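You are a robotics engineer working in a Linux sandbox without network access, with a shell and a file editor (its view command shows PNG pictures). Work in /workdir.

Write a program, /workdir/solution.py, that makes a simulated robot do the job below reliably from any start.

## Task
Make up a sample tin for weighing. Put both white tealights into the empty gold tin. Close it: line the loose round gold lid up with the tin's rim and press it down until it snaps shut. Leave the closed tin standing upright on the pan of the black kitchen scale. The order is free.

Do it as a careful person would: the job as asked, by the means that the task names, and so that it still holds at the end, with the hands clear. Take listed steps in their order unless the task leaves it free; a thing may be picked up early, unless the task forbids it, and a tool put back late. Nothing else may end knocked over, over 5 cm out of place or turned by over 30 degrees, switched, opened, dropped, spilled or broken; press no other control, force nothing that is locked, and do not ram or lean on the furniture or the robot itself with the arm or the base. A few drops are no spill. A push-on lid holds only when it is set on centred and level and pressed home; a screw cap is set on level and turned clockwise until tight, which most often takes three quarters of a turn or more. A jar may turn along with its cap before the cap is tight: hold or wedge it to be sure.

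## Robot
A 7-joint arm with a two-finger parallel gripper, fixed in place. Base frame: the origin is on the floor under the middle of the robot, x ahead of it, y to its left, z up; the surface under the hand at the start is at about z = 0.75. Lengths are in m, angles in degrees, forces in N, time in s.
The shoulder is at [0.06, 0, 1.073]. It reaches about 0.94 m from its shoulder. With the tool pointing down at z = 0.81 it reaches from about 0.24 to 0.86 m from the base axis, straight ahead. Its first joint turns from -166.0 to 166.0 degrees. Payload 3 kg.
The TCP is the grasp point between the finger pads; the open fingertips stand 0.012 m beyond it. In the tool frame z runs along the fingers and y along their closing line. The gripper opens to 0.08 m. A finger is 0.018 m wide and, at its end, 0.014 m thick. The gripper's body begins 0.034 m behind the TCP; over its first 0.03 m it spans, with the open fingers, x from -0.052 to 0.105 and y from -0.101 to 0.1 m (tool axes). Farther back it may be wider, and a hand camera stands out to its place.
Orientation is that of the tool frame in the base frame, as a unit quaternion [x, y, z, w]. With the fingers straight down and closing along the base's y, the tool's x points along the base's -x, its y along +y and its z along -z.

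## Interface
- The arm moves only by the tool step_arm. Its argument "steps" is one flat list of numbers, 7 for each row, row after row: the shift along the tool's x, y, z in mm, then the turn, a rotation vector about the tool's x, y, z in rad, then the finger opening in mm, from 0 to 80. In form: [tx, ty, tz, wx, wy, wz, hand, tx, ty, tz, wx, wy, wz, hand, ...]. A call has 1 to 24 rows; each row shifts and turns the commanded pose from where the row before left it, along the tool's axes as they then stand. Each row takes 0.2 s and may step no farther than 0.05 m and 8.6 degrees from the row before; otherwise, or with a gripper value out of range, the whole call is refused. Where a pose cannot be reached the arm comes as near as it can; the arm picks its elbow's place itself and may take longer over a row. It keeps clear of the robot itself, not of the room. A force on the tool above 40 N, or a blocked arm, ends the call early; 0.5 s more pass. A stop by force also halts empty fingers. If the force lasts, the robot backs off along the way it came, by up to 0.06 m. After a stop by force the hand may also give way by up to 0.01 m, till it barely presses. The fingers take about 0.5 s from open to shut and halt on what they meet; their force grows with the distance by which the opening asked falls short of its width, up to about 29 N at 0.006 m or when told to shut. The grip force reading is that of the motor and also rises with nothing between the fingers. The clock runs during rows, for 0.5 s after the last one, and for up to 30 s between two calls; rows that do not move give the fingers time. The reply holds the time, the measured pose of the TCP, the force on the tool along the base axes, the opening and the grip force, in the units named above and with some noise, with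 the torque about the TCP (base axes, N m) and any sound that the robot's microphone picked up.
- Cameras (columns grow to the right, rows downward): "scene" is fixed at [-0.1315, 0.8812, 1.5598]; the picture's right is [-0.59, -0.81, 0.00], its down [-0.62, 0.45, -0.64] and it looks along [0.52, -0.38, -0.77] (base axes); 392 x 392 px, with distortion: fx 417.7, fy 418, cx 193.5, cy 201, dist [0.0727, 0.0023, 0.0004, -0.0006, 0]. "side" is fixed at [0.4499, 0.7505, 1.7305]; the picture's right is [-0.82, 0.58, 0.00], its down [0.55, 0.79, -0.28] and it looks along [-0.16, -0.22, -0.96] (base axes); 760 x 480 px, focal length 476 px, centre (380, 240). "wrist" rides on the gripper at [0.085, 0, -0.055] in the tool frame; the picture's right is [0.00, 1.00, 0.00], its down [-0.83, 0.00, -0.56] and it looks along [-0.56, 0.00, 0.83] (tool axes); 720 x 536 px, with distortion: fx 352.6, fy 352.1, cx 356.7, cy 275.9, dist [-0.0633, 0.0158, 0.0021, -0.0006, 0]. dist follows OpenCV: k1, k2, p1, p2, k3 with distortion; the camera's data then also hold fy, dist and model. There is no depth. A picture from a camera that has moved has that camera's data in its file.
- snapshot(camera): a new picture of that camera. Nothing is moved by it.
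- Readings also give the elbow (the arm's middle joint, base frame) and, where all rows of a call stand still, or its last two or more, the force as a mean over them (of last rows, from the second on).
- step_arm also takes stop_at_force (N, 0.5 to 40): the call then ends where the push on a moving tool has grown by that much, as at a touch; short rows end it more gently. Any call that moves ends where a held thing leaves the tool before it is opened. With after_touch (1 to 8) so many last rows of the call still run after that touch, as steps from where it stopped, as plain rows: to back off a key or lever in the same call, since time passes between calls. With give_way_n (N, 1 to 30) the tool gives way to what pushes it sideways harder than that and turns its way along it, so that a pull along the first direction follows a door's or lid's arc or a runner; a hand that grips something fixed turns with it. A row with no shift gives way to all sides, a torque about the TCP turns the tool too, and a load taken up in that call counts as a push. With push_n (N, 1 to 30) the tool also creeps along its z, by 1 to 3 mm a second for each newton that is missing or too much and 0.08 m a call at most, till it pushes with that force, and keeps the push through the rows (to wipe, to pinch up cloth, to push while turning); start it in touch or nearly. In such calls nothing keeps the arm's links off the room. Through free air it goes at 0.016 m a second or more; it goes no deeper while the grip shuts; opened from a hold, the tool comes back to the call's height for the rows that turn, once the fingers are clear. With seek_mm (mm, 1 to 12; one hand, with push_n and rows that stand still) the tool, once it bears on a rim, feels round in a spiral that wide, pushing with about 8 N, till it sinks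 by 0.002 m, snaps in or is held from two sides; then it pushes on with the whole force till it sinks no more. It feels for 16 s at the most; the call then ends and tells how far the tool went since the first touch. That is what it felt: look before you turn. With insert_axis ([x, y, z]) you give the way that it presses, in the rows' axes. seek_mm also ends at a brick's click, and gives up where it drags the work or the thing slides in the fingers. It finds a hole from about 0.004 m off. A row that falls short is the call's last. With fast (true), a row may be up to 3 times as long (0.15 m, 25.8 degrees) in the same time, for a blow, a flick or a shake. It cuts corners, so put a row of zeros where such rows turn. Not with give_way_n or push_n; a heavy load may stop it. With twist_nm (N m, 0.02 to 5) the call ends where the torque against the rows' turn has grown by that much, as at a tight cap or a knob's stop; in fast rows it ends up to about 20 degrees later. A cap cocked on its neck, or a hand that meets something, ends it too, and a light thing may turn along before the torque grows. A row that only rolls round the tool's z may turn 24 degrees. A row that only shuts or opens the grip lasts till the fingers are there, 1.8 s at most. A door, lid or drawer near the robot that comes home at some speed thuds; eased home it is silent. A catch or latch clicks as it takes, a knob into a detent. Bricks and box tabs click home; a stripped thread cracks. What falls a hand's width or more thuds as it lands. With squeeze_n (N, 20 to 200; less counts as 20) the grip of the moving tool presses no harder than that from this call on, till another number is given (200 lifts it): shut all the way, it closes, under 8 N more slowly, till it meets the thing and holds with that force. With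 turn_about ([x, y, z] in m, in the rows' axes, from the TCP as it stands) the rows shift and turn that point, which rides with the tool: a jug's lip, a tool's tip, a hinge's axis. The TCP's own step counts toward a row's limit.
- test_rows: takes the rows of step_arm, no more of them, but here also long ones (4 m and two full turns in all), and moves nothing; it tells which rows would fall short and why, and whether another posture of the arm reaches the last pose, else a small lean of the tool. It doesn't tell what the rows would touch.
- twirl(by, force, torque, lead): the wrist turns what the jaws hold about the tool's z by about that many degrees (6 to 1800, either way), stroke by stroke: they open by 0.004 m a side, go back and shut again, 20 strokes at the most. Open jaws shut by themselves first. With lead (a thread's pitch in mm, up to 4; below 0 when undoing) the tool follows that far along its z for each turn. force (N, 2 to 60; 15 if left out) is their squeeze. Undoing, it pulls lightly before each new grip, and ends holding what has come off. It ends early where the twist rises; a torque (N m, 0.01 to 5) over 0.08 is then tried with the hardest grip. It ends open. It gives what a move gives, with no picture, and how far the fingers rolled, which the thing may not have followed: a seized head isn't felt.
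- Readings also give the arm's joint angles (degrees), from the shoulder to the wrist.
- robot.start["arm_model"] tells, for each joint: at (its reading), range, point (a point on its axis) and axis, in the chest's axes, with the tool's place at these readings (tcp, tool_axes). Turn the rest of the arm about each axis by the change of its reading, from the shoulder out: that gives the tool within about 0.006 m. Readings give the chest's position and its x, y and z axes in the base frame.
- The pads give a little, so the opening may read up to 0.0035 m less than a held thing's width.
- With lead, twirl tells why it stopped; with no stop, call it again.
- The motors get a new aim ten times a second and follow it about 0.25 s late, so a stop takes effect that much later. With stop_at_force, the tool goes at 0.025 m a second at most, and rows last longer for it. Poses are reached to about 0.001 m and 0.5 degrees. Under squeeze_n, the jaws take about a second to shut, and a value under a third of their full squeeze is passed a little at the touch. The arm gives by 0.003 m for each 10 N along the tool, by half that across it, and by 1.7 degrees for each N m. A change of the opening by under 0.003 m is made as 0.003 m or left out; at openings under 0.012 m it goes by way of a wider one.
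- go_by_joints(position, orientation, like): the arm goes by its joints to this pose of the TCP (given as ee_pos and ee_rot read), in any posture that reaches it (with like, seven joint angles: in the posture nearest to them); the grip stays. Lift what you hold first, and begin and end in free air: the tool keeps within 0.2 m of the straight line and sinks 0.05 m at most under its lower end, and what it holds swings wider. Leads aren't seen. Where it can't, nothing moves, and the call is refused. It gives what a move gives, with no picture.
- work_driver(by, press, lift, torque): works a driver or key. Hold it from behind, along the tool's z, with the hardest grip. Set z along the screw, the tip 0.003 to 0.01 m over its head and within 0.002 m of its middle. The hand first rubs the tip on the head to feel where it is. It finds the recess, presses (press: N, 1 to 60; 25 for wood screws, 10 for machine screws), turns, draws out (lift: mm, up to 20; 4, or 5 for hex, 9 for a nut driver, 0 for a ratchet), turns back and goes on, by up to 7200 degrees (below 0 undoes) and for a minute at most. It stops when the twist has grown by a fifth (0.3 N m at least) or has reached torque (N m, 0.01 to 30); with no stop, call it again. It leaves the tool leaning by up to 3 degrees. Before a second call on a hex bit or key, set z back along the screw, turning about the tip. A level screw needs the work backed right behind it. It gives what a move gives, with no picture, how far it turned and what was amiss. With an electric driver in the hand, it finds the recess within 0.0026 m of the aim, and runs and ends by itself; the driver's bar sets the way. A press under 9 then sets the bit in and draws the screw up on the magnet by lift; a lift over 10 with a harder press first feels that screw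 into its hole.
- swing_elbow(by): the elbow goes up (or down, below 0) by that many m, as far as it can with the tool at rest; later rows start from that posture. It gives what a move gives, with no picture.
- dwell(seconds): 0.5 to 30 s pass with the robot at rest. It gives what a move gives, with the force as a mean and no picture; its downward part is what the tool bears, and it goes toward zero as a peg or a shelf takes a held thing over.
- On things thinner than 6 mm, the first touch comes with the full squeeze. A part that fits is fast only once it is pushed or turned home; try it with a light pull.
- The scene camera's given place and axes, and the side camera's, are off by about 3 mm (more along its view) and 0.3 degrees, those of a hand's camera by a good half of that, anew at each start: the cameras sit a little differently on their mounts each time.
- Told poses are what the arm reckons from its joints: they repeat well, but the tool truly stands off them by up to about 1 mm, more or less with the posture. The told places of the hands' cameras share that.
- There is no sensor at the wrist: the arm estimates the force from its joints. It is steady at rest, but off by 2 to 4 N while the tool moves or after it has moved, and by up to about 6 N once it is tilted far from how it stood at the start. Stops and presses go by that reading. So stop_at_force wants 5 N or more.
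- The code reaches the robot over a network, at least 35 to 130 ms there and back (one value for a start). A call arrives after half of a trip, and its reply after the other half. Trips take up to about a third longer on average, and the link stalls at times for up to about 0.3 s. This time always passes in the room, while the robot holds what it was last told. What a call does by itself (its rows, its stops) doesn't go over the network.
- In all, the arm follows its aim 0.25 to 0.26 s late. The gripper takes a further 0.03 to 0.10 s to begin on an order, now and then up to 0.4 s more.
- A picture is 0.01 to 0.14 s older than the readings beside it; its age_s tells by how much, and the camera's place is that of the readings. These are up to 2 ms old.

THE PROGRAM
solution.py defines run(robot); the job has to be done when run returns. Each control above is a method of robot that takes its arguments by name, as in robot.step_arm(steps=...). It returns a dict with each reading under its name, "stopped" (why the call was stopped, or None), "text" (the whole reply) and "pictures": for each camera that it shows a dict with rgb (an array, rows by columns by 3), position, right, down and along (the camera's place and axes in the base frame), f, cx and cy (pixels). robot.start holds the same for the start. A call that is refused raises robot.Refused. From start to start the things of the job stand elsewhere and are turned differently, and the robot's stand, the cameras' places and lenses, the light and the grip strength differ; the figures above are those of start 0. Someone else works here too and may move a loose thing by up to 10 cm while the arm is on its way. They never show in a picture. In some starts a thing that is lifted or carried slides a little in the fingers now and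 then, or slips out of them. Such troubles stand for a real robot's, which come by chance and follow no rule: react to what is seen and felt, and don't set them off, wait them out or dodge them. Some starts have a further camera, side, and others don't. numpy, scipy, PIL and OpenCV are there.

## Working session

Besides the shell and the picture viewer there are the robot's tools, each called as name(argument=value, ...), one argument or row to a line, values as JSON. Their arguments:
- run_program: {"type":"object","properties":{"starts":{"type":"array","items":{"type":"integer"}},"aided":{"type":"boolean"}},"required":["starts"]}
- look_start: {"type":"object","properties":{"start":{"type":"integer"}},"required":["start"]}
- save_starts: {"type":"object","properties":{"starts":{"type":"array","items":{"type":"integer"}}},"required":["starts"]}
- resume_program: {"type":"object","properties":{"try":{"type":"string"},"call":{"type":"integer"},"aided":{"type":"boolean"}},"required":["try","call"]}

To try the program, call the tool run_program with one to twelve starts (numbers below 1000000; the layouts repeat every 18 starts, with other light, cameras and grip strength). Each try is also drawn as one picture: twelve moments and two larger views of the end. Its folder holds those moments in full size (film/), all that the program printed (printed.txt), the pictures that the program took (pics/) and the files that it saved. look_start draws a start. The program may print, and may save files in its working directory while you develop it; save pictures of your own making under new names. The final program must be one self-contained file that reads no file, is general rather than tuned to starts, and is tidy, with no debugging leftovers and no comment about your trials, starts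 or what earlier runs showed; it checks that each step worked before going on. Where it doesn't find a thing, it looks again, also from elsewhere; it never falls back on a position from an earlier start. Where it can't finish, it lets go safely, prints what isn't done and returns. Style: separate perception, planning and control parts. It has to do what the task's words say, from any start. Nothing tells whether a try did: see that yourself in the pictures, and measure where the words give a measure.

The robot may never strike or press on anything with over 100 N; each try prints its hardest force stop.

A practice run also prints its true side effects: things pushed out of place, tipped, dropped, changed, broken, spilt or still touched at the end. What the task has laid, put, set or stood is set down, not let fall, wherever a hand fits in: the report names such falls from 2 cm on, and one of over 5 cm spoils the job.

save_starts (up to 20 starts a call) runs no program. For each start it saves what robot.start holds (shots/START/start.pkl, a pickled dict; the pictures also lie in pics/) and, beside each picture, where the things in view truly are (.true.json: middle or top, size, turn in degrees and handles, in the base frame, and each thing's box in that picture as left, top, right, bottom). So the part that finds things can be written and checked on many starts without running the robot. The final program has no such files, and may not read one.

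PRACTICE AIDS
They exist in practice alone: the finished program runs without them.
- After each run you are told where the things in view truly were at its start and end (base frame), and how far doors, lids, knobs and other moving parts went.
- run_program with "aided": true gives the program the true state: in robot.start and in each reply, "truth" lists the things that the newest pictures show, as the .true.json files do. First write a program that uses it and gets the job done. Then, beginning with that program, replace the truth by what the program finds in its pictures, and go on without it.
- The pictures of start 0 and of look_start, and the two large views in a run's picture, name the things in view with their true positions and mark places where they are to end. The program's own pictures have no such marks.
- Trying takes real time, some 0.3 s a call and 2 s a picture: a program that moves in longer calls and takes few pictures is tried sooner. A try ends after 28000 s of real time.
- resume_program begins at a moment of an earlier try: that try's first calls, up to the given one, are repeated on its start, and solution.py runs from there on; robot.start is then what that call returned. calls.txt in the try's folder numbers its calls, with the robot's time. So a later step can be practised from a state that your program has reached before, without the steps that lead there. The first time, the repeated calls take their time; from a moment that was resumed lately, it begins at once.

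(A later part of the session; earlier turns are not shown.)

```bash
cd /workdir/dev && ls && cat build.sh && cat p0_head.py p1_perc.py
```

```text
a.png
b.png
base.py
base2.py
build.sh
c.png
circ.pkl
collect.py
common.py
d.png
d_drop.py
e1.py
e2.py
e3.py
e4.py
e5.py
e6.py
e7.py
e8.py
e9.py
ev.py
evalcommon.py
final.py
mounts.pkl
p0_head.py
p1_perc.py
p2_plan.py
p3_ctrl.py
p4_job.py
p9_dev.py
pr.py
subst.py
v1.py
v2.py
v3.py
#!/bin/bash
cd /workdir/dev
cat p0_head.py p1_perc.py p2_plan.py p3_ctrl.py p4_job.py > final.py
if [ "$1" = dev ]; then cat final.py p9_dev.py ${@:2} > ../solution.py; else cp final.py ../solution.py; fi
python -m py_compile ../solution.py && wc -l ../solution.py
"""Make up a sample tin: two tealights in, the lid snapped on, the tin stood on the scale.

Lengths are in metres and angles in degrees, in the robot's base frame unless said otherwise.
"""
import copy
from collections import namedtuple

import cv2
import numpy as np
from scipy import ndimage, optimize, signal
from scipy.spatial.transform import Rotation

# ----------------------------------------------------------------------------
# Measures and geometry
# ----------------------------------------------------------------------------

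TABLE_Z = 0.75
UP = np.array([0.0, 0.0, 1.0])

# A round thing. `edge` is the radius of the circle that its top shows in a picture, `grip` the
# height of the TCP over its foot when it is held, `opening` that of the fingers on the way to it.
Kind = namedtuple("Kind", "name radius height edge grip opening")
TEALIGHT = Kind("tealight", 0.019, 0.017, 0.0187, 0.0200, 0.056)
LID = Kind("lid", 0.035, 0.011, 0.0345, 0.0145, 0.080)
OPEN_TIN = Kind("open tin", 0.033, 0.046, 0.0315, 0.0280, 0.080)
CLOSED_TIN = Kind("closed tin", 0.035, 0.049, 0.0343, 0.0280, 0.080)
TIN_FLOOR = 0.004
LID_OVERLAP = 0.007

SCALE_HALF = np.array([0.110, 0.085])
SCALE_CORNER = 0.02
SCALE_HEIGHT = 0.018
PAN_Z = TABLE_Z + SCALE_HEIGHT
PAN_SHIFT = 0.018
DISPLAY_SHIFT = 0.072

SHOULDER = np.array([0.06, 0.0])
REACH = (0.20, 0.92)
FINGERTIP = 0.012
FULL_OPENING = 0.08


class Setback(Exception):
    """A step did not work and may be tried again."""


class Missing(Setback):
    """A thing was found nowhere."""


class Slip(Setback):
    """A held thing left the fingers."""

    def __init__(self, kind, place):
        super().__init__(f"the {kind.name} slipped out of the fingers")
        self.kind, self.place = kind, place


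class Pose(namedtuple("Pose", "position axes")):
    """A frame: its origin, and its axes as the columns of a matrix."""

    def place(self, points):
        """Base-frame places of points given in this frame."""
        return self.position + np.asarray(points) @ self.axes.T

    def yaw(self):
        """The way that the hand's camera faces."""
        return float(np.degrees(np.arctan2(-self.axes[0, 1], self.axes[1, 1])))

    def raised(self, height):
        return Pose(self.position + UP * height, self.axes)


class Hold(namedtuple("Hold", "kind lean foot source")):
    """A thing in the hand.

    `lean` is the tool's lean at which it is level, `foot` the middle of its underside in the
    hold's frame, and `source` the place where it stood.
    """

    def frame(self, tool):
        """The frame at the TCP whose z runs down the thing's axis."""
        return Pose(tool.position, tool.axes @ about_y(self.lean))


def about_y(angle):
    return Rotation.from_euler("y", angle, degrees=True).as_matrix()


def at_height(point, z):
    return np.array([point[0], point[1], z])


def heading(angle):
    return np.array([np.cos(np.radians(angle)), np.sin(np.radians(angle)), 0.0])


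def azimuth(point):
    return float(np.degrees(np.arctan2(point[1] - SHOULDER[1], point[0] - SHOULDER[0])))


def gap(a, b):
    """Horizontal distance between two points."""
    return float(np.hypot(a[0] - b[0], a[1] - b[1]))


def unit_circle(count):
    return np.array([heading(angle) for angle in np.arange(count) * 360.0 / count])


# ----------------------------------------------------------------------------
# Perception
# ----------------------------------------------------------------------------

Circle = namedtuple("Circle", "centre radius quality seen")
LidPose = namedtuple("LidPose", "middle tilt")
Scale = namedtuple("Scale", "centre yaw pan score")


class Picture:
    """A camera picture with its projection and its edges."""

    def __init__(self, data, mount=None):
        self.rgb = np.asarray(data["rgb"], np.float32)
        self.origin = np.array(data["position"], float)
        self.axes = np.column_stack([data["right"], data["down"], data["along"]])
        if mount is not None:
            self.origin, self.axes = remount(self.origin, self.axes, mount)
        self.focal = np.array([data["f"], data.get("fy", data["f"])])
        self.middle = np.array([data["cx"], data["cy"]])
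        self.dist = np.array(data.get("dist", np.zeros(5)), float)
        self.clear = np.zeros(self.rgb.shape[:2], np.float32)
        self.clear[3:-3, 3:-3] = 1.0
        self.edges = self._find_edges()

    def _find_edges(self):
        """Per pixel: the edge normal as a doubled angle, the edge's weight (0..1) and its energy."""
        tone = cv2.GaussianBlur(np.log(self.rgb + 20.0), (0, 0), 1.0)
        gx = cv2.Scharr(tone, -1, 1, 0, scale=1 / 32)
        gy = cv2.Scharr(tone, -1, 0, 1, scale=1 / 32)
        energy = (gx * gx + gy * gy).sum(2) + 1e-9
        floor = 2.0 * np.median(energy) + 1.2 * cv2.GaussianBlur(energy, (0, 0), 3.0)
        weight = energy ** 2 / (energy ** 2 + floor ** 2)
        return np.dstack([(gx * gx - gy * gy).sum(2), (2 * gx * gy).sum(2), weight, energy])

    def project(self, points):
        """Pixels of base-frame points; those far outside the view land off the picture."""
        local = (np.asarray(points) - self.origin) @ self.axes
        depth = np.maximum(local[..., 2], 1e-6)
        x, y = np.clip(local[..., 0] / depth, -3, 3), np.clip(local[..., 1] / depth, -3, 3)
        k1, k2, p1, p2, k3 = self.dist[:5]
        r2 = np.minimum(x * x + y * y, 2.5)
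        gain = 1 + r2 * (k1 + r2 * (k2 + r2 * k3))
        bent = np.stack([x * gain + 2 * p1 * x * y + p2 * (r2 + 2 * x * x),
                         y * gain + 2 * p2 * x * y + p1 * (r2 + 2 * y * y)], -1)
        return bent * self.focal + self.middle

    def hide(self, points):
        """Leave out what the convex body with these corners covers."""
        cv2.fillConvexPoly(self.clear, cv2.convexHull(self.project(points).astype(np.int32)), 0.0)

    def without(self, bodies):
        """A copy that leaves out these bodies as well."""
        picture = copy.copy(self)
        picture.clear = self.clear.copy()
        for points in bodies:
            picture.hide(points)
        return picture

    def pixel_size(self, point):
        return float(np.linalg.norm(point - self.origin) / self.focal[0])

    def along_outlines(self, outlines):
        """Edge support, edge energy and visibility along closed outlines (outline, point, xyz)."""
        pixels = self.project(outlines)
        tangent = np.roll(pixels, -1, 1) - np.roll(pixels, 1, 1)
        normal = np.arctan2(tangent[..., 0], -tangent[..., 1])
        cos2, sin2, weight, energy = np.moveaxis(sample(self.edges, pixels), -1, 0)
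        agree = np.maximum(np.cos(np.arctan2(sin2, cos2) - 2 * normal), 0.0) ** 3
        seen = sample(self.clear, pixels) > 0.99
        return weight * agree * seen, energy * agree * seen, seen


def sample(image, pixels):
    return cv2.remap(image, pixels.astype(np.float32), None, cv2.INTER_LINEAR)


def remount(origin, axes, mount):
    """A camera's place and axes after a small shift and turn on its mount."""
    return origin + axes @ mount[:3], axes @ Rotation.from_rotvec(mount[3:]).as_matrix()


def level_grid(centre, half_width, cell, z):
    steps = np.arange(-round(half_width / cell), round(half_width / cell) + 1) * cell
    x, y = np.meshgrid(centre[0] + steps, centre[1] + steps)
    return np.dstack([x, y, np.full_like(x, z)])


def in_reach(points):
    distance = np.linalg.norm(points[..., :2] - SHOULDER, axis=-1)
    return (distance > REACH[0]) & (distance < REACH[1])


def circle_candidates(pictures, radius, near, half_width, cell):
    """(score, centre) of level circles at the height of `near` that the pictures agree on."""
    grid = level_grid(near, half_width + radius + 2 * cell, cell, near[2])
    offsets = level_grid((0, 0), radius + 2 * cell, cell, 0)
    ring = np.maximum(1 - np.abs(np.linalg.norm(offsets, axis=2) - radius) / cell, 0)
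    ring /= ring.sum()
    bearing = np.arctan2(offsets[..., 1], offsets[..., 0])
    fields, cover = {2: 0.0, 4: 0.0}, 0.0
    for picture in pictures:
        pixels = picture.project(grid)
        cos2, sin2, weight, _ = np.moveaxis(sample(picture.edges, pixels), -1, 0)
        angle = np.arctan2(sin2, cos2) / 2
        normal = np.dstack([np.cos(angle), np.sin(angle)])
        by_y, by_x = np.gradient(pixels, axis=(0, 1))
        on_plane = np.arctan2((normal * by_y).sum(2), (normal * by_x).sum(2))
        seen = sample(picture.clear, pixels)
        cover = cover + seen
        for order in fields:
            fields[order] = fields[order] + seen * weight * np.exp(1j * order * on_plane)
    votes = sum(signal.fftconvolve(field, ring * np.exp(-1j * order * bearing), "same").real
                for order, field in fields.items()) / len(fields)
    views = signal.fftconvolve(cover, ring, "same")
    score = votes / np.maximum(views, 0.8 * min(len(pictures), 2))
    score *= in_reach(grid) & (np.linalg.norm(grid - near, axis=2) <= half_width)
    peaks = (score == ndimage.maximum_filter(score, int(radius / cell) | 1)) & (score > 0.12)
    return sorted(zip(score[peaks], grid[peaks]), key=lambda peak: -peak[0])[:6]


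def fit_circle(picture, centre, radius, plane=np.eye(3)):
    """Draw a circle onto the edges near it, within the plane of the given x and y axes."""
    flat = unit_circle(120)
    rays, design = flat @ plane.T, flat + UP
    slack = max(0.0007, picture.pixel_size(centre))
    index = np.arange(len(rays))
    for width in (3.5, 2.5, 2.0, 2.0):
        offsets = np.linspace(-width, width, 57) * slack
        support, energy, seen = picture.along_outlines(centre + (radius + offsets)[:, None, None] * rays)
        best = np.argmax(np.sqrt(energy) * np.exp(-(offsets / offsets[-1]) ** 2)[:, None], 0)
        found, strength = offsets[best], support[best, index]
        change = np.zeros(3)
        for _ in range(6):
            weight = strength / (1 + ((found - design @ change) / slack) ** 2) ** 2
            change = np.linalg.solve(design.T @ (design * weight[:, None]) + 0.1 * np.eye(3),
                                     design.T @ (weight * found))
        centre, radius = centre + plane[:, :2] @ change[:2], radius + change[2]
    seen = seen[len(offsets) // 2]
    good = seen & (strength > 0.3) & (np.abs(found - design @ change) < slack)
    return Circle(centre, radius, good.sum() / max(seen.sum(), 1), seen.mean())


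def is_pale(picture, circle):
    """Whether a circle's inside is white or bare metal, rather than gold or strongly coloured."""
    spots = circle.centre + circle.radius * np.linspace(0.3, 0.8, 4)[:, None, None] * unit_circle(24)
    pixels = picture.project(spots)
    colours = sample(picture.rgb, pixels)[sample(picture.clear, pixels) > 0.99] + 1.0
    return len(colours) > 0 and np.median(colours[:, 2] / colours[:, 0]) > 0.2


def looks_like(kind, picture, circle):
    """Whether a fitted circle is the top of such a thing; the tin's sharp rim has to fit best."""
    least_quality, slack = (0.83, 0.0022) if kind is OPEN_TIN else (0.70, 0.0013)
    return (circle.seen > 0.35 and circle.quality > least_quality and abs(circle.radius - kind.edge) < slack
            and (kind is not TEALIGHT or is_pale(picture, circle)))


def find_round(picture, kind, near, half_width):
    """Top circles of the things of this kind around `near`, at its height."""
    circles = [fit_circle(picture, centre, kind.edge)
               for _, centre in circle_candidates([picture], kind.edge, near, half_width, 0.001)]
    return [circle for circle in circles if looks_like(kind, picture, circle)]


def likely_places(pictures, kind, near, half_width):
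    """(score, top middle) of what may be things of this kind in pictures taken from afar."""
    candidates = circle_candidates(pictures, kind.edge, near, half_width, 0.0015)
    return [(score, centre) for score, centre in candidates if score > 0.3]


def work_bearing(picture):
    """The azimuth at which a fixed camera shows the round things of the job, if it shows any."""
    angles = []
    for kind in (TEALIGHT, OPEN_TIN):
        middle = at_height(SHOULDER, TABLE_Z + kind.height)
        angles += [azimuth(centre) for _, centre in circle_candidates([picture], kind.edge, middle, REACH[1], 0.002)[:2]]
    return float(np.median(angles)) if angles else None


def count_tealights(picture, rim):
    """How many tealights are stacked in the open tin, from the height of the topmost one."""
    fits = []
    for count in (1, 2):
        top = rim + UP * (TIN_FLOOR + count * TEALIGHT.height - OPEN_TIN.height)
        for _, centre in circle_candidates([picture], TEALIGHT.radius, top, 0.015, 0.0007)[:1]:
            circle = fit_circle(picture, centre, TEALIGHT.radius)
            error = abs(circle.radius - TEALIGHT.radius)
            if circle.quality > 0.7 and error < 0.0012:
                fits.append((circle.quality - 200 * error, count))
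    return max(fits)[1] if fits else 0


def rim_is_at(picture, rim):
    """Whether the part of the tin's rim that the hand leaves in view is where it was."""
    circle = fit_circle(picture, rim, OPEN_TIN.edge)
    return circle.quality > 0.55 and gap(circle.centre, rim) < 0.005


def tin_has_risen(picture, foot, rise):
    """Whether the tin's lower edge shows `rise` above the place where it stood, and not there."""
    ring = unit_circle(72)
    facing = ring @ (picture.origin - foot) > 0.7 * gap(picture.origin, foot)

    def support(height):
        levels = height + np.linspace(-0.004, 0.004, 33)
        outlines = foot + ring * OPEN_TIN.radius + levels[:, None, None] * UP
        return np.sqrt(picture.along_outlines(outlines)[1][:, facing].max(0)).mean()

    return support(rise) > support(0.0)


def fit_mount(sightings, radius):
    """The camera's true seat on the hand, from (picture, circle) views of one resting circle.

    Gives the shift and turn on the mount, and by how much the views still disagree.
    """
    centre = sightings[0][1].centre
    rays = [(circle.centre + circle.radius * unit_circle(8) - picture.origin) @ picture.axes
            for picture, circle in sightings]
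    spread = np.array([0.002, 0.002, 0.004, 0.003, 0.003, 0.003])

    def misses(unknown):
        result = []
        for (picture, _), local in zip(sightings, rays):
            origin, axes = remount(picture.origin, picture.axes, unknown[:6])
            ways = local @ axes.T
            hits = origin + ways * ((centre[2] - origin[2]) / ways[:, 2:])
            result.append(np.linalg.norm(hits[:, :2] - unknown[6:], axis=1) - radius)
        return np.concatenate(result)

    fit = optimize.least_squares(lambda unknown: np.r_[misses(unknown) / 0.0004, unknown[:6] / spread],
                                 np.r_[np.zeros(6), centre[:2]], x_scale=0.001)
    return fit.x[:6], np.abs(misses(fit.x)).max()


def cylinder(kind, end):
    """Corners of a body just round a thing that reaches from `end` toward lower z."""
    ring = end + unit_circle(24) * (kind.radius + 0.002)
    return np.vstack([ring + UP * 0.002, ring - UP * (kind.height + 0.002)])


def hide_hand(picture, tool, width, hold):
    """Leave the fingers and what they hold out of a picture of the hand's camera."""
    sections = ((FINGERTIP + 0.001, 0.011, 0.017), (-0.04, 0.015, 0.038))
    for side in (-1, 1):
        picture.hide(tool.place([(x, side * (width / 2 + y), z) for z, half, thickness in sections
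                                 for x in (-half, half) for y in (-0.001, thickness)]))
    if hold:
        picture.hide(hold.frame(tool).place(cylinder(hold.kind, hold.foot)))


def lid_in_hand(picture, frame):
    """The held lid's middle in the hold's frame and its tilt about the closing line, if it shows."""
    ring = unit_circle(72)
    top = ring * LID.edge - UP * (LID.height / 2 - 0.0005)
    skirt = ring * LID.radius + UP * LID.height / 2
    facing = ring[:, 0] > 0.4

    def support(guesses):
        tilts = Rotation.from_euler("y", guesses[:, 3:], degrees=True).as_matrix().transpose(0, 2, 1)
        on_top, on_skirt = (picture.along_outlines(frame.place(outline @ tilts + guesses[:, None, :3]))[0]
                            for outline in (top, skirt))
        return np.hstack([on_top, on_skirt[:, facing]]).mean(1)

    def lattice(*ranges):
        return np.stack(np.meshgrid(*ranges), -1).reshape(-1, 4)

    step = np.array([0.001, 0.001, 0.001, 2.5])
    middle = np.array([0.0, 0.0, LID.grip - LID.height / 2, 0.0])
    guesses = middle + step * lattice(range(-12, 13), range(-1, 2), range(-6, 9), range(-8, 9))
    for _ in range(5):
        step = step * 0.6
        best = guesses[np.argsort(-support(guesses))[:12]]
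        guesses = (best[:, None] + step * lattice(*[(-1, 0, 1)] * 4)).reshape(-1, 4)
    scores = support(guesses)
    best = guesses[np.argmax(scores)]
    return LidPose(best[:3], best[3]) if scores.max() > 0.35 else None


def beyond_scale(offsets, yaw):
    """Distance outside the scale's outline (below 0: inside) of points given from its middle."""
    local = np.abs(offsets[..., :2] @ np.column_stack([heading(yaw), heading(yaw + 90)])[:2])
    over = local - (SCALE_HALF - SCALE_CORNER)
    return np.linalg.norm(np.maximum(over, 0), axis=-1) + np.minimum(over.max(-1), 0) - SCALE_CORNER


def scale_evidence(pictures, grid):
    """Per grid point: how black it is (-1..1, 0 where unseen) and how much fine detail it shows."""
    black, detail, cover = (np.zeros(grid.shape[:2]) for _ in range(3))
    for picture in pictures:
        pixels = picture.project(grid)
        seen = sample(picture.clear, pixels) > 0.99
        if seen.any():
            colour = sample(picture.rgb, pixels)
            value = colour.max(2)
            dark = value < 0.35 * np.percentile(value[seen], 80)
            glare = colour.min(2) > 0.75 * value
            black += seen * np.where(dark, 1.0, np.where(glare, 0.3, -1.0))
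            detail += seen * np.sqrt(sample(picture.edges, pixels)[..., 3])
            cover += seen
    return black / np.maximum(cover, 1), detail / np.maximum(cover, 1)


def find_scale(pictures, near, half_width):
    """The black slab of the scale, with the middle of its pan toward the end without the display."""
    cell, extent = 0.004, np.linalg.norm(SCALE_HALF) + 0.03
    grid = level_grid(near, half_width + extent, cell, TABLE_Z + SCALE_HEIGHT / 2)
    black, detail = scale_evidence(pictures, grid)
    offsets = level_grid((0, 0), extent, cell, 0)
    allowed = in_reach(grid) & (np.linalg.norm((grid - near)[..., :2], axis=2) <= half_width)
    fits = []
    for yaw in range(0, 180, 4):
        distance = beyond_scale(offsets, yaw)
        inside = (distance < 0) * np.where(distance > -0.025, 2.0, 1.0)
        border = (distance > 0.004) & (distance < 0.03)
        score = signal.fftconvolve(black, inside / inside.sum() - border / border.sum(), "same") / 2 * allowed
        peak = np.unravel_index(np.argmax(score), score.shape)
        fits.append((score[peak], yaw, grid[peak]))
    score, yaw, centre = max(fits, key=lambda fit: fit[0])
    if score < 0.3:
        return None
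    along, across = (grid - centre) @ heading(yaw), (grid - centre) @ heading(yaw + 90)
    front, back = (detail[(np.abs(end * along - DISPLAY_SHIFT) < 0.015) & (np.abs(across) < 0.035)].mean()
                   for end in (1, -1))
    shift = PAN_SHIFT * np.sign(back - front) * (max(front, back) > 2 * min(front, back))
    centre = at_height(centre, PAN_Z)
    return Scale(centre, yaw, centre + shift * heading(yaw), score)
```

```bash
cd /workdir/dev && cat p2_plan.py p3_ctrl.py
```

```text
# ----------------------------------------------------------------------------
# Planning
# ----------------------------------------------------------------------------

TRAVEL_Z = 0.83
LEANS = (0, 7, 14, 20)

# Where a thing is put in the tool frame to be looked at.
SPOT_BELOW = np.array([0.01, 0.0, 0.13])
SPOT_INTO_TIN = np.array([0.038, 0.0, 0.075])
SPOT_UNDER_TEALIGHT = np.array([0.0, 0.0, 0.04])
SPOT_BESIDE_LID = np.array([0.045, 0.065, 0.045])
SPOT_WHOLE_SCALE = np.array([-0.06, 0.0, 0.19])

# Views of one circle that pin down the camera's seat: spot, turn of the hand, lean.
MOUNT_VIEWS = (((0.01, 0.0, 0.10), 70, 0), ((-0.04, 0.0, 0.06), 0, -15), (SPOT_INTO_TIN, -70, 0))

# The lid is tipped, hooked over the far side of the rim and rolled level, which centres the tin
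# under it. Per step: its far edge beyond the rim (mm), that edge over the rim (mm), its tip.
HOOK_STEPS = ((4, 10, 10), (4, -1.5, 10), (3.5, -3, 10), (2, -3.5, 10), (0.5, -3.5, 10), (-1, -3.8, 10),
              (-2.5, -4.2, 10), (-3.5, -4.5, 8.5), (-4.3, -4.5, 7), (-5, -4.5, 5.5), (-5.7, -4.5, 4),
              (-6.4, -4.5, 2.7), (-7, -4.5, 1.3), (-7.5, -4.5, 0))


def attitude(yaw, lean=0.0):
    """Tool axes with the fingers down, the camera facing `yaw` and the tips leaning that way."""
    return Rotation.from_euler("z", yaw, degrees=True).as_matrix() @ about_y(180 - lean)


def viewing_pose(target, spot, turn=0.0, lean=0.0):
    """The pose that has the target at a spot of the tool frame; far targets are seen aslant."""
    lean += np.clip(200 * (gap(target, SHOULDER) + spot[0] - 0.76), 0, 25)
    axes = attitude(azimuth(target) + turn, lean)
    return Pose(target - axes @ spot, axes)


def loaded_viewing_pose(hold, tool, rim):
    """A low view of the tin from which the load, should it slip, lands in the tin or clear of it."""
    if hold.kind is TEALIGHT:
        return viewing_pose(rim, SPOT_UNDER_TEALIGHT, lean=hold.lean)
    poses = {(side, turn): viewing_pose(rim, SPOT_BESIDE_LID * (1, side, 1), turn, hold.lean)
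             for side in (-1, 1) for turn in range(-90, 91, 15)}
    return poses[min(poses, key=lambda way: gap(poses[way].position, tool.position) + 2e-4 * abs(way[1]))]


def survey_pose(bearing):
    """A pose high over the table, and a plain elbow-up posture for it."""
    pose = Pose(at_height(SHOULDER, 1.08) + 0.42 * heading(bearing), attitude(bearing, -8))
    return pose, [bearing, -18, 0, 135, 0, 71, 0]


def tucked_pose(bearing):
    """A pose and posture with the hand drawn in, so that the arm can swing round its base."""
    pose = Pose(at_height(SHOULDER, 1.22) + 0.13 * heading(bearing), attitude(bearing))
    return pose, [bearing, -65, 0, 140, 0, 100, 0]


def carrying_pose(hold, foot, yaw, tip=0.0):
    """The tool pose that has the held thing's foot at a place, with its far side tipped down."""
    return Pose(foot - attitude(yaw, -tip) @ hold.foot, attitude(yaw, hold.lean - tip))


def hook_path(hold, rim, yaw):
    path = []
    for beyond, over, tip in HOOK_STEPS:
        far_edge = rim + heading(yaw) * (OPEN_TIN.radius + beyond / 1000) + UP * over / 1000
        foot = far_edge + attitude(yaw, -tip)[:, 0] * (LID.radius - 0.001)
        path.append(carrying_pose(hold, foot, yaw, tip))
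    return path


def scale_top(scale):
    """Points all over the top of the scale."""
    grid = level_grid(scale.centre, np.linalg.norm(SCALE_HALF), 0.005, PAN_Z)
    return grid[beyond_scale(grid - scale.centre, scale.yaw) < 0.003]


def clearance(pose, opening, tops):
    """Room between the open hand and things that reach up to the given points."""
    local = (tops - pose.position) @ pose.axes
    local[:, 1] = np.abs(local[:, 1])
    boxes = (((-0.011, opening / 2, -1), (0.011, opening / 2 + 0.017, FINGERTIP)),
             ((-0.015, opening / 2, -1), (0.015, opening / 2 + 0.038, -FINGERTIP)),
             ((-0.052, 0.0, -1), (0.105, 0.101, -0.034)))
    return min(np.linalg.norm(local - np.clip(local, low, high), axis=1).min(initial=1.0) for low, high in boxes)


def grasp_poses(kind, top, lean, tops):
    """Poses to take a thing in; those that leave room to its neighbours with the least turn come first."""
    position = top + UP * (kind.grip - kind.height)
    poses = {turn: Pose(position, attitude(azimuth(top) + turn, lean)) for turn in range(-120, 121, 15)}
    order = sorted(poses, key=lambda turn: 2e-5 * abs(turn) - min(clearance(poses[turn], kind.opening, tops), 0.015))
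    return [poses[turn] for turn in order]


# ----------------------------------------------------------------------------
# Control
# ----------------------------------------------------------------------------

ROWS_PER_CALL = 24
TURN_PER_ROW = np.radians(8.0)


def rows_between(start, end, stride):
    """Equal steps, each in the tool's axes as they then stand, that lead from one pose to another."""
    turn = Rotation.from_matrix(start.axes.T @ end.axes).as_rotvec()
    shift = end.position - start.position
    count = int(np.ceil(max(np.linalg.norm(shift) / stride, np.linalg.norm(turn) / TURN_PER_ROW, 1)))
    axes = [start.axes @ Rotation.from_rotvec(turn * done / count).as_matrix() for done in range(count)]
    return [np.r_[1000 * shift @ now, turn] / count for now in axes]


class Arm:
    """Checked moves of the arm and the gripper."""

    def __init__(self, robot):
        self.robot = robot
        self.opening = FULL_OPENING
        self.hold = None
        self.heard = ""
        self._read(robot.start)

    def _read(self, reply):
        self.pose = Pose(np.array(reply["ee_pos"], float), Rotation.from_quat(reply["ee_rot"]).as_matrix())
        self.width = reply["gripper_width"]
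        self.fell_short = "out of reach" in reply["text"]
        self.heard += str(reply.get("heard") or "")
        if self.hold and not self._fingers_on(self.hold.kind):
            lost, self.hold = self.hold, None
            raise Slip(lost.kind, self.pose.position)
        return reply["stopped"]

    def _fingers_on(self, kind):
        return -0.010 < self.width - 2 * kind.radius < 0.004

    def _rows(self, poses, stride):
        return [row for start, end in zip([self.pose, *poses], poses) for row in rows_between(start, end, stride)]

    def _steps(self, rows):
        return [float(value) for row in rows for value in (*row, 1000 * self.opening)]

    def _run(self, rows, **options):
        """Send rows; gives why they were stopped, or None."""
        for first in range(0, len(rows), ROWS_PER_CALL):
            stopped = self._read(self.robot.step_arm(steps=self._steps(rows[first:first + ROWS_PER_CALL]), **options))
            if stopped:
                return stopped
        return None

    def can_reach(self, poses):
        rows = [np.r_[1000 * (end.position - start.position) @ start.axes,
                      Rotation.from_matrix(start.axes.T @ end.axes).as_rotvec()]
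                for start, end in zip([self.pose, *poses], poses)]
        return "would fall short" not in self.robot.test_rows(steps=self._steps(rows))["text"]

    def swing(self, pose, posture):
        """Go by the joints; gives whether the robot found a way."""
        try:
            stopped = self._read(self.robot.go_by_joints(
                position=pose.position.tolist(), orientation=Rotation.from_matrix(pose.axes).as_quat().tolist(),
                like=[float(angle) for angle in posture]))
        except self.robot.Refused:
            return False
        return not stopped

    def move(self, poses, tolerance=0.003):
        """Go through free air; gives how far from the last pose the tool ends."""
        for _ in range(3):
            stopped = self._run(self._rows(poses, 0.025 if self.hold else 0.035))
            if stopped:
                raise Setback(f"the arm was stopped ({stopped})")
            poses = poses[-1:]
            miss = np.linalg.norm(self.pose.position - poses[0].position)
            if miss < tolerance or self.fell_short:
                break
        return miss

    def travel(self, goal, tolerance=0.003, height=TRAVEL_Z):
        """Go to a pose, crossing the table no lower than `height`."""
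        over = [pose.raised(height - pose.position[2]) for pose in (self.pose, goal) if pose.position[2] < height]
        return self.move((over if gap(self.pose.position, goal.position) > 0.02 else []) + [goal], tolerance)

    def line_up(self, goal, height=TRAVEL_Z):
        if self.travel(goal, 0.0008, height) > 0.0025:
            raise Setback("the hand cannot get to its place")

    def rise(self, height):
        self.move([self.pose.raised(height)])

    def feel(self, poses, force):
        """Go slowly; gives whether the tool met something on the way."""
        return bool(self._run(self._rows(poses, 0.004), stop_at_force=force))

    def press(self, force):
        """Push along the fingers with this force, then ease off."""
        self._run(np.zeros((8, 6)), push_n=force)
        self._run(self._rows([self.pose.raised(0.00035 * force)], 0.003))

    def open(self, opening=FULL_OPENING):
        self.hold, self.opening = None, opening
        self._run(np.zeros((2, 6)))

    def grip(self, hold):
        self.opening = 0.0
        self._run(np.zeros((2, 6)))
        if not self._fingers_on(hold.kind):
            self.open(hold.kind.opening)
            raise Setback(f"the fingers missed the {hold.kind.name}")
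        self.hold = hold

    def load_foot(self):
        """Where the underside of the held thing is."""
        return self.hold.frame(self.pose).place(self.hold.foot)
```

```bash
cd /workdir/dev && cat p4_job.py; cat p9_dev.py d_drop.py; ls /workdir /workdir/runs 2>/dev/null | head -80
```

```text
# ----------------------------------------------------------------------------
# Looking for things
# ----------------------------------------------------------------------------

CENTRED = 0.012
STRAY = 0.13


class Lookout:
    """Takes the hand's camera to the things and keeps track of where they were last seen."""

    def __init__(self, robot, arm):
        self.robot, self.arm = robot, arm
        self.mount = np.zeros(6)
        self.places = {TEALIGHT: [], LID: [], OPEN_TIN: [], CLOSED_TIN: []}
        self.scale = None
        self.shot = self.picture = None
        bearing = work_bearing(Picture(robot.start["pictures"]["scene"]))
        self.bearing = azimuth(arm.pose.position) if bearing is None else bearing

    def look(self):
        self.shot = self.robot.snapshot(camera="wrist")["pictures"]["wrist"]
        self.picture = Picture(self.shot, self.mount)
        hide_hand(self.picture, self.arm.pose, self.arm.width, self.arm.hold)
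        return self.picture

    def with_hand(self):
        """The last picture, with the fingers and their load left in."""
        return Picture(self.shot, self.mount)

    def take_stock(self):
        """Note the likeliest places of all things, from the first survey that shows a tin."""
        for pictures, middle in self._surveys():
            self.scale = find_scale(pictures, middle, 0.5)
            taken = []
            for kind, count in ((OPEN_TIN, 1), (LID, 1), (TEALIGHT, 2)):
                found = likely_places(pictures, kind, at_height(middle, TABLE_Z + kind.height), 0.45)
                self.places[kind] = [top for _, top in found if all(gap(top, other) > 0.04 for other in taken)][:count]
                taken += self.places[kind]
            if self.places[OPEN_TIN]:
                return
        raise Missing("no open tin is to be seen")

    def calibrate(self):
        """Find the camera's true seat on the hand by viewing the tin's rim from several sides."""
        rim = self.locate(OPEN_TIN)
        sightings = [(self.picture, fit_circle(self.picture, rim, OPEN_TIN.edge))]
        for spot, turn, lean in MOUNT_VIEWS:
            self.arm.travel(viewing_pose(rim, spot, turn, lean))
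            sightings += [(self.picture, circle) for circle in find_round(self.look(), OPEN_TIN, rim, 0.015)[:1]]
        mount, disagreement = fit_mount(sightings, OPEN_TIN.edge)
        if len(sightings) < 3 or disagreement > 0.0012:
            raise Setback("the views of the tin disagree")
        self.mount = mount

    def locate(self, kind):
        """The middle of a thing's top, measured from close by; it is sought where it has gone."""
        known = sorted(self.places[kind], key=lambda place: gap(place, self.arm.pose.position))
        top = self._visit(kind, [place + shift * heading(azimuth(place)) for place in known for shift in (0, -0.07, 0.07)])
        if top is None:
            top = self._search(kind)
        self.forget(kind, top)
        self.places[kind].append(top)
        return top

    def remeasure(self, kind, top):
        """The same thing once more, from where the hand is now; unless it is hidden, two sightings must agree."""
        for _ in range(2):
            self.look()
            if fit_circle(self._view_of(top), top, kind.edge).seen < 0.6:
                return top
            circles = find_round(self._view_of(top), kind, top, CENTRED)
            if not circles:
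                break
            before, top = top, circles[0].centre
            if gap(top, before) < 0.0025:
                return top
        raise Setback(f"the {kind.name} is no longer where it was")

    def locate_scale(self):
        """The scale, seen whole from above."""
        for guess in self._scale_guesses():
            for _ in range(3):
                self.arm.travel(viewing_pose(guess.centre, SPOT_WHOLE_SCALE))
                scale = find_scale([self.look()], guess.centre, STRAY)
                if scale is None:
                    break
                if gap(scale.centre, guess.centre) < 0.03 and scale.score > 0.5:
                    self.scale = scale
                    return scale
                guess = scale
        raise Missing("the scale is not to be seen")

    def forget(self, kind, place):
        """Drop the noted place of this kind that is nearest to the given one."""
        self.places[kind] = sorted(self.places[kind], key=lambda noted: gap(noted, place))[1:]

    def neighbours(self, top):
        """Points on the tops of all known things but the one at `top`."""
        tops = [place + kind.radius * unit_circle(24)
                for kind, places in self.places.items() for place in places if gap(place, top) > CENTRED]
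        return np.vstack(tops + [scale_top(self.scale) if self.scale else np.empty((0, 3))])

    def _view_of(self, top):
        """The last picture without what the open tin covers, if a thing at this height is lower than it."""
        rims = [rim for rim in self.places[OPEN_TIN] if rim[2] > top[2] + 0.005]
        return self.picture.without(cylinder(OPEN_TIN, rim) for rim in rims)

    def _surveys(self):
        """Pairs of pictures from high up with the middle of what they show, the likeliest side first."""
        for offset in (0, -55, 55, -110, 110):
            bearing = self.bearing + offset
            pictures = [self.look() for side in (-14, 14) if abs(bearing) < 140 and self._swing_to(bearing + side)]
            if pictures:
                yield pictures, at_height(SHOULDER, TABLE_Z) + 0.55 * heading(bearing)

    def _swing_to(self, bearing):
        """Get to a survey pose, drawing the arm in first where its own stand is in the way."""
        if self.arm.pose.position[2] < 0.95:
            self.arm.rise(0.96 - self.arm.pose.position[2])
        if self.arm.swing(*survey_pose(bearing)):
            return True
        turns = np.clip(azimuth(self.arm.pose.position) + np.array([35, 0, -35]), -150, 150)
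        return any(self.arm.swing(*tucked_pose(turn)) and self.arm.swing(*survey_pose(bearing)) for turn in turns)

    def _scale_guesses(self):
        if self.scale:
            yield self.scale
        for pictures, middle in self._surveys():
            scale = find_scale(pictures, middle, 0.5)
            if scale and scale.score > 0.6:
                yield scale

    def _supports(self, kind):
        """The heights that a thing may rest at, each with a test for the places that have it."""
        def on_scale(place):
            return self.scale is not None and beyond_scale(place - self.scale.centre, self.scale.yaw) < 0

        def on_tin(place):
            return any(gap(place, rim) < OPEN_TIN.radius for rim in self.places[OPEN_TIN])

        def on_table(place):
            return not on_scale(place) and (kind is OPEN_TIN or not on_tin(place))

        supports = [(TABLE_Z, on_table), (PAN_Z, on_scale)]
        if kind is LID:
            rim_z = TABLE_Z + OPEN_TIN.height
            supports += [(rim_z, on_tin), (rim_z - LID_OVERLAP, on_tin)]
        return supports

    def _visit(self, kind, guesses):
        """Look at each guess, and at whatever shows around it, till the thing is in the middle of a view."""
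        visited = []
        while guesses and len(visited) < 10:
            guess, *guesses = guesses
            if any(gap(guess, place) < CENTRED / 2 for place in visited):
                continue
            if self.arm.hold and not visited:
                self.arm.travel(loaded_viewing_pose(self.arm.hold, self.arm.pose, guess))
            else:
                self.arm.travel(viewing_pose(guess, SPOT_INTO_TIN if kind is OPEN_TIN else SPOT_BELOW))
            visited.append(guess)
            self.look()
            circles = []
            for z, has_it in self._supports(kind):
                near = at_height(guess, z + kind.height)
                circles += [circle for circle in find_round(self._view_of(near), kind, near, STRAY) if has_it(circle.centre)]
            circles.sort(key=lambda circle: gap(circle.centre, guess) + 10 * abs(circle.radius - kind.edge))
            if circles and gap(circles[0].centre, guess) < CENTRED:
                return circles[0].centre
            guesses = [circle.centre for circle in circles] + guesses
        return None

    def _search(self, kind):
        for pictures, middle in self._surveys():
            found = [(score, top) for z, has_it in self._supports(kind)
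                     for score, top in likely_places(pictures, kind, at_height(middle, z + kind.height), 0.45)
                     if has_it(top)]
            top = self._visit(kind, [top for _, top in sorted(found, key=lambda item: -item[0])[:3]])
            if top is not None:
                return top
        raise Missing(f"no {kind.name} is to be seen")


# ----------------------------------------------------------------------------
# The job
# ----------------------------------------------------------------------------

TRIES = 7
TIN_CARRY_Z = PAN_Z + 0.022
PAN_TOLERANCE = 0.025


class Job:
    """The steps of the task. Each one checks its result and can be taken up again after a setback."""

    def __init__(self, robot):
        self.arm = Arm(robot)
        self.lookout = Lookout(robot, self.arm)
        self.released = 0
        self.lid_when_gripped = None

    def get_ready(self):
        self.lookout.take_stock()
        self.lookout.calibrate()

    def fill_tin(self):
        for _ in range(4):
            if not self.arm.hold:
                rim = self.lookout.locate(OPEN_TIN)
                if count_tealights(self.lookout.picture, rim) == 2:
                    return
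                try:
                    self._pick_up(TEALIGHT)
                except Missing:
                    if self.released < 2:
                        raise
                    print("Both tealights went into the tin and none lies about, but they don't show as a flat stack.")
                    return
            self._lower_into_tin()
        raise Setback("the tin doesn't show two tealights")

    def close_tin(self):
        if "snap" not in self.arm.heard:
            if not self.arm.hold:
                self._pick_up(LID)
            if not any(self._seat_lid() and self._press_lid() for _ in range(2)):
                self._put_back()
                raise Setback("the lid did not snap on")
        top = at_height(self.arm.pose.position, TABLE_Z + CLOSED_TIN.height)
        self.lookout.places.update({LID: [], OPEN_TIN: [], CLOSED_TIN: [top]})
        self._let_go()

    def weigh_tin(self):
        if not self.arm.hold:
            pan = self.lookout.locate_scale().pan
            self._pick_up(CLOSED_TIN, self._lean_to_reach(pan + UP * CLOSED_TIN.grip))
        self._stand_on_pan()
        top = self.lookout.locate(CLOSED_TIN)
        pan = self.lookout.locate_scale().pan
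        if gap(top, pan) > PAN_TOLERANCE:
            raise Setback("the tin is not on the middle of the pan")

    def persist(self, step):
        """Take a step till it has worked."""
        searches = 0
        for tries_left in reversed(range(TRIES)):
            try:
                if tries_left < TRIES - 1:
                    self._get_clear()
                return step()
            except Setback as setback:
                searches += isinstance(setback, Missing)
                if isinstance(setback, Slip):
                    self.lookout.places[setback.kind].append(at_height(setback.place, TABLE_Z + setback.kind.height))
                if not tries_left or searches == 2:
                    raise
                print(f"Trying again: {setback}.")

    def withdraw(self):
        """Set down whatever is held and take the hand away."""
        try:
            self._get_clear()
            if self.arm.hold:
                self._put_back()
        except Setback:
            if self.arm.hold:
                self.arm.feel([self.arm.pose.raised(TABLE_Z - self.arm.load_foot()[2])], 6)
            self._let_go()

    def _get_clear(self):
        floor = TIN_CARRY_Z + CLOSED_TIN.grip if self.arm.hold else TRAVEL_Z
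        if self.arm.pose.position[2] < floor:
            self.arm.rise(floor - self.arm.pose.position[2])
        if not self.arm.hold:
            self.arm.open()

    def _let_go(self, opening=FULL_OPENING):
        self.arm.open(opening)
        self.arm.rise(0.05)
        self.arm.opening = FULL_OPENING

    def _lean_to_reach(self, place):
        """The least lean of the tool with which it gets to a place, with something to spare."""
        yaw = azimuth(place)
        for lean in LEANS:
            pose = Pose(place + 0.015 * heading(yaw), attitude(yaw, lean))
            if self.arm.can_reach([pose.raised(0.06), pose]):
                return lean
        return LEANS[-1]

    def _choose_grasp(self, kind, top, least_lean):
        neighbours = self.lookout.neighbours(top)
        for lean in sorted(LEANS, key=lambda lean: (lean < least_lean, abs(lean - least_lean))):
            for pose in grasp_poses(kind, top, lean, neighbours)[:5]:
                if self.arm.can_reach([pose.raised(0.07), pose]):
                    return pose, lean
        raise Setback(f"the {kind.name} is out of reach")

    def _pick_up(self, kind, least_lean=0):
        arm = self.arm
        top = self.lookout.locate(kind)
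        grasp, lean = self._choose_grasp(kind, top, least_lean)
        arm.travel(Pose(top + UP * 0.06, grasp.axes))
        top = self.lookout.remeasure(kind, top)
        foot = top - UP * kind.height
        arm.opening = kind.opening
        arm.line_up(Pose(top + UP * 0.055, grasp.axes))
        if arm.feel([Pose(foot + UP * kind.grip, grasp.axes)], 8) and arm.pose.position[2] > foot[2] + kind.grip + 0.002:
            raise Setback(f"the hand met something on its way down to the {kind.name}")
        arm.grip(Hold(kind, lean, UP * (arm.pose.position[2] - foot[2]), foot))
        self.lookout.forget(kind, top)
        if kind is LID:
            self.lookout.look()
            self.lid_when_gripped = (arm.hold, lid_in_hand(self.lookout.with_hand(), arm.hold.frame(arm.pose)))

    def _put_back(self):
        """Stand the held thing where it was taken from."""
        hold = self.arm.hold
        top = hold.source + UP * hold.kind.height
        grasp = grasp_poses(hold.kind, top, hold.lean, self.lookout.neighbours(top))[0]
        self.arm.travel(grasp.raised(0.05))
        self.arm.feel([grasp.raised(-0.008)], 6)
        self.lookout.places[hold.kind].append(top)
        self._let_go(hold.kind.opening)

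    def _lower_into_tin(self):
        """Lower the tealight into the tin's mouth till the fingers, which don't fit in, are at the rim."""
        arm = self.arm
        rim = self.lookout.locate(OPEN_TIN)
        tips = FINGERTIP + 0.003 + 0.009 * np.sin(np.radians(arm.hold.lean))
        release = Pose(rim + UP * tips, attitude(azimuth(rim), arm.hold.lean))
        arm.line_up(release.raised(0.02))
        if arm.feel([release], 8) and arm.pose.position[2] > release.position[2] + 0.003:
            raise Setback("the tealight met the rim")
        if not rim_is_at(self.lookout.look(), rim):
            raise Setback("the tin is no longer under the tealight")
        self._let_go(2 * TEALIGHT.radius + 0.01)
        self.released += 1

    def _follow_lid(self):
        """Correct the hold by how the lid sits in the fingers now; gives whether it sits well enough."""
        hold, before = self.lid_when_gripped
        now = lid_in_hand(self.lookout.with_hand(), hold.frame(self.arm.pose))
        if not (before and now):
            return before is None
        tilt, sag = now.tilt - before.tilt, now.middle[2] - before.middle[2]
        middle = at_height(now.middle, hold.foot[2] + sag - LID.height / 2)
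        self.arm.hold = hold._replace(lean=hold.lean + tilt, foot=middle @ about_y(tilt) + UP * LID.height / 2)
        return abs(tilt) < 10 and abs(middle[0]) < 0.007 and sag < 0.005

    def _seat_lid(self):
        """Set the lid level on the tin; gives whether it has sunk over the rim."""
        arm = self.arm
        rim = self.lookout.locate(OPEN_TIN)
        if not self._follow_lid():
            return False
        start, *path = hook_path(arm.hold, rim, arm.pose.yaw())
        arm.line_up(start, height=start.position[2])
        arm.feel(path, 7)
        level = Pose(arm.pose.position, path[-1].axes)
        touched = arm.feel([level, level.raised(rim[2] - LID_OVERLAP - 0.006 - arm.load_foot()[2])], 5)
        return touched and arm.load_foot()[2] < rim[2] - 0.002

    def _press_lid(self):
        """Press the lid home; gives whether it snapped, or else holds the tin under a light pull."""
        arm = self.arm
        for force in (16, 23):
            arm.press(force)
            if "snap" in arm.heard:
                return True
        foot, pull = at_height(arm.load_foot(), TABLE_Z), 0.015
        arm.rise(pull)
        self.lookout.look()
        if not tin_has_risen(self.lookout.with_hand(), foot, pull):
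            return False
        arm.feel([arm.pose.raised(-pull - 0.005)], 6)
        return True

    def _hover_over_pan(self):
        """Carry the tin low to the pan, making sure on the way that the scale is still there."""
        arm, lookout = self.arm, self.lookout
        for _ in range(3):
            pan = lookout.scale.pan
            hover = carrying_pose(arm.hold, at_height(pan, TIN_CARRY_Z), azimuth(pan))
            pictures = []
            for short in (0.08, 0.0):
                arm.travel(Pose(hover.position - short * heading(azimuth(pan)), hover.axes), height=hover.position[2])
                pictures.append(lookout.look())
            scale = find_scale(pictures, lookout.scale.centre, STRAY)
            if scale and gap(scale.centre, lookout.scale.centre) < 0.02:
                return
            lookout.locate_scale()
        raise Setback("the scale is not under the tin")

    def _stand_on_pan(self):
        arm = self.arm
        self._hover_over_pan()
        if gap(arm.load_foot(), self.lookout.scale.pan) > PAN_TOLERANCE:
            raise Setback("the pan is out of reach")
        if not arm.feel([arm.pose.raised(PAN_Z - 0.008 - arm.load_foot()[2])], 6):
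            raise Setback("the tin did not meet the pan")
        self.lookout.places[CLOSED_TIN] = [at_height(arm.load_foot(), PAN_Z + CLOSED_TIN.height)]
        self._let_go()


def run(robot):
    job = Job(robot)
    steps = [(job.get_ready, "finding the things"), (job.fill_tin, "putting both tealights into the tin"),
             (job.close_tin, "closing the tin"), (job.weigh_tin, "standing the tin on the scale")]
    for index, (step, _) in enumerate(steps):
        try:
            job.persist(step)
        except (Setback, robot.Refused) as trouble:
            job.withdraw()
            print(f"Stopped, because {trouble}. Not done: " + "; ".join(name for _, name in steps[index:]) + ".")
            return
    print("Done: the closed tin stands on the scale with both tealights in it.")


# ---- DEV LOGGING ----
import pickle as _pk, sys as _sys
np.set_printoptions(precision=4, suppress=True, linewidth=200)
_LOG = open('log.txt', 'w')
def _log(*a): print(*a, file=_LOG, flush=True)
_look, _read0, _run0 = Lookout.look, Arm._read, run
_N = [0]
class _Spy:
    def __init__(s, r): s.r = r; s.truth = None
    def __getattr__(s, k): return getattr(s.r, k)
    def snapshot(s, **k):
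        d = s.r.snapshot(**k); s.truth = d.get('truth'); return d
def _who():
    f = _sys._getframe(2); out = []
    while f and f.f_code.co_name != 'persist' and len(out) < 8:
        if not f.f_code.co_name.startswith('<'):
            k = f.f_locals.get('kind'); out.append(f.f_code.co_name.strip('_') + (':' + k.name.replace(' ', '') if isinstance(k, Kind) and len(out) == 0 else ''))
        f = f.f_back
    return out
def look(self):
    p = _look(self); w = _who(); a = self.arm
    shot = dict(self.shot); shot['rgb'] = cv2.imencode('.png', np.asarray(shot['rgb']))[1]
    _pk.dump(dict(pic=shot, truth=self.robot.truth, pos=a.pose.position, axes=a.pose.axes, width=a.width, mount=self.mount, who=w,
                  hold=a.hold and (a.hold.kind.name, a.hold.lean, a.hold.foot)), open(f'{_N[0]:03d}_{w[0].replace(":", "-")}.pkl', 'wb'))
    _log('PIC', _N[0], *w); _N[0] += 1
    return p
Lookout.look = look
def _read(self, reply):
    short = [k for k in reply if 'reach' in k]
    _log(reply['time_s'], '/'.join(_who()[1:4]), reply['ee_pos'], reply['ft_force'], reply['gripper_width'], reply['stopped'] or '', reply.get('heard') or '', 'SHORT' if short else '')
    return _read0(self, reply)
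Arm._read = _read
def _wrap(name):
    f = globals()[name]
    def g(*a, **k):
        r = f(*a, **k); _log('   ', name, *[x.name for x in a if isinstance(x, Kind)], str(r).replace('np.float64', '').replace('array', '')[:600]); return r
    globals()[name] = g
for _n in ('find_round', 'likely_places', 'count_tealights', 'rim_is_at', 'tin_has_risen', 'fit_mount', 'lid_in_hand', 'find_scale', 'work_bearing'): _wrap(_n)
def run(robot): _run0(_Spy(robot))
_rng = [None]; _budget = {'t': 3, 'l': 1, 'c': 1}
def _step(s, steps, **k):
    if _rng[0] is None: _rng[0] = np.random.default_rng(int(np.asarray(s.r.start['pictures']['scene']['rgb']).sum()))
    rows = np.array(steps).reshape(-1, 7); w = getattr(s, 'w', 0) if 'w' in s.__dict__ else 0
    key = 't' if w < 0.05 else ('l' if w > 0.068 else 'c')
    if rows[0, 6] == 0 and w > 0.03 and not k and len(rows) > 2 and _budget[key] and _rng[0].random() < 0.45:
        _budget[key] -= 1; i = _rng[0].integers(0, len(rows) - 1); rows[i:, 6] = min(w * 1000 + 10, 80)
        d = s.r.step_arm(steps=rows.ravel().tolist()); d = s.r.step_arm(steps=[0, 0, -25, 0, 0, 0, rows[-1, 6]] * (key == 'c') + [0] * 21)
        tr = s.r.snapshot(camera='scene')['truth']
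        msg = ('DROP', key, i, len(rows), [(t['name'][:7], t['centre'], t['tilt']) for t in tr if t['name'] in {'t': ('tealight',), 'l': ('tin lid',), 'c': ('candle tin',)}[key]])
        _log(*msg)
    else:
        d = s.r.step_arm(steps=steps, **k)
    s.w = d['gripper_width']; return d
_Spy.step_arm = _step
/workdir:
__pycache__
dev
pics
runs
shots
solution.py
start0

/workdir/runs:
003_start0
004_start0
005_start0
006_start0
007_start11
007_start15
007_start16
007_start17
007_start3
007_start7
008_start2
008_start3
009_start2
009_start3
010_start0
011_start1
011_start2
012_start10
012_start12
012_start3
012_start4
012_start5
012_start6
012_start8
012_start9
013_start13
013_start14
013_start15
013_start16
013_start17
013_start18
014_start19
014_start20
014_start21
014_start22
014_start23
014_start24
014_start25
014_start26
014_start27
014_start28
014_start29
014_start30
```

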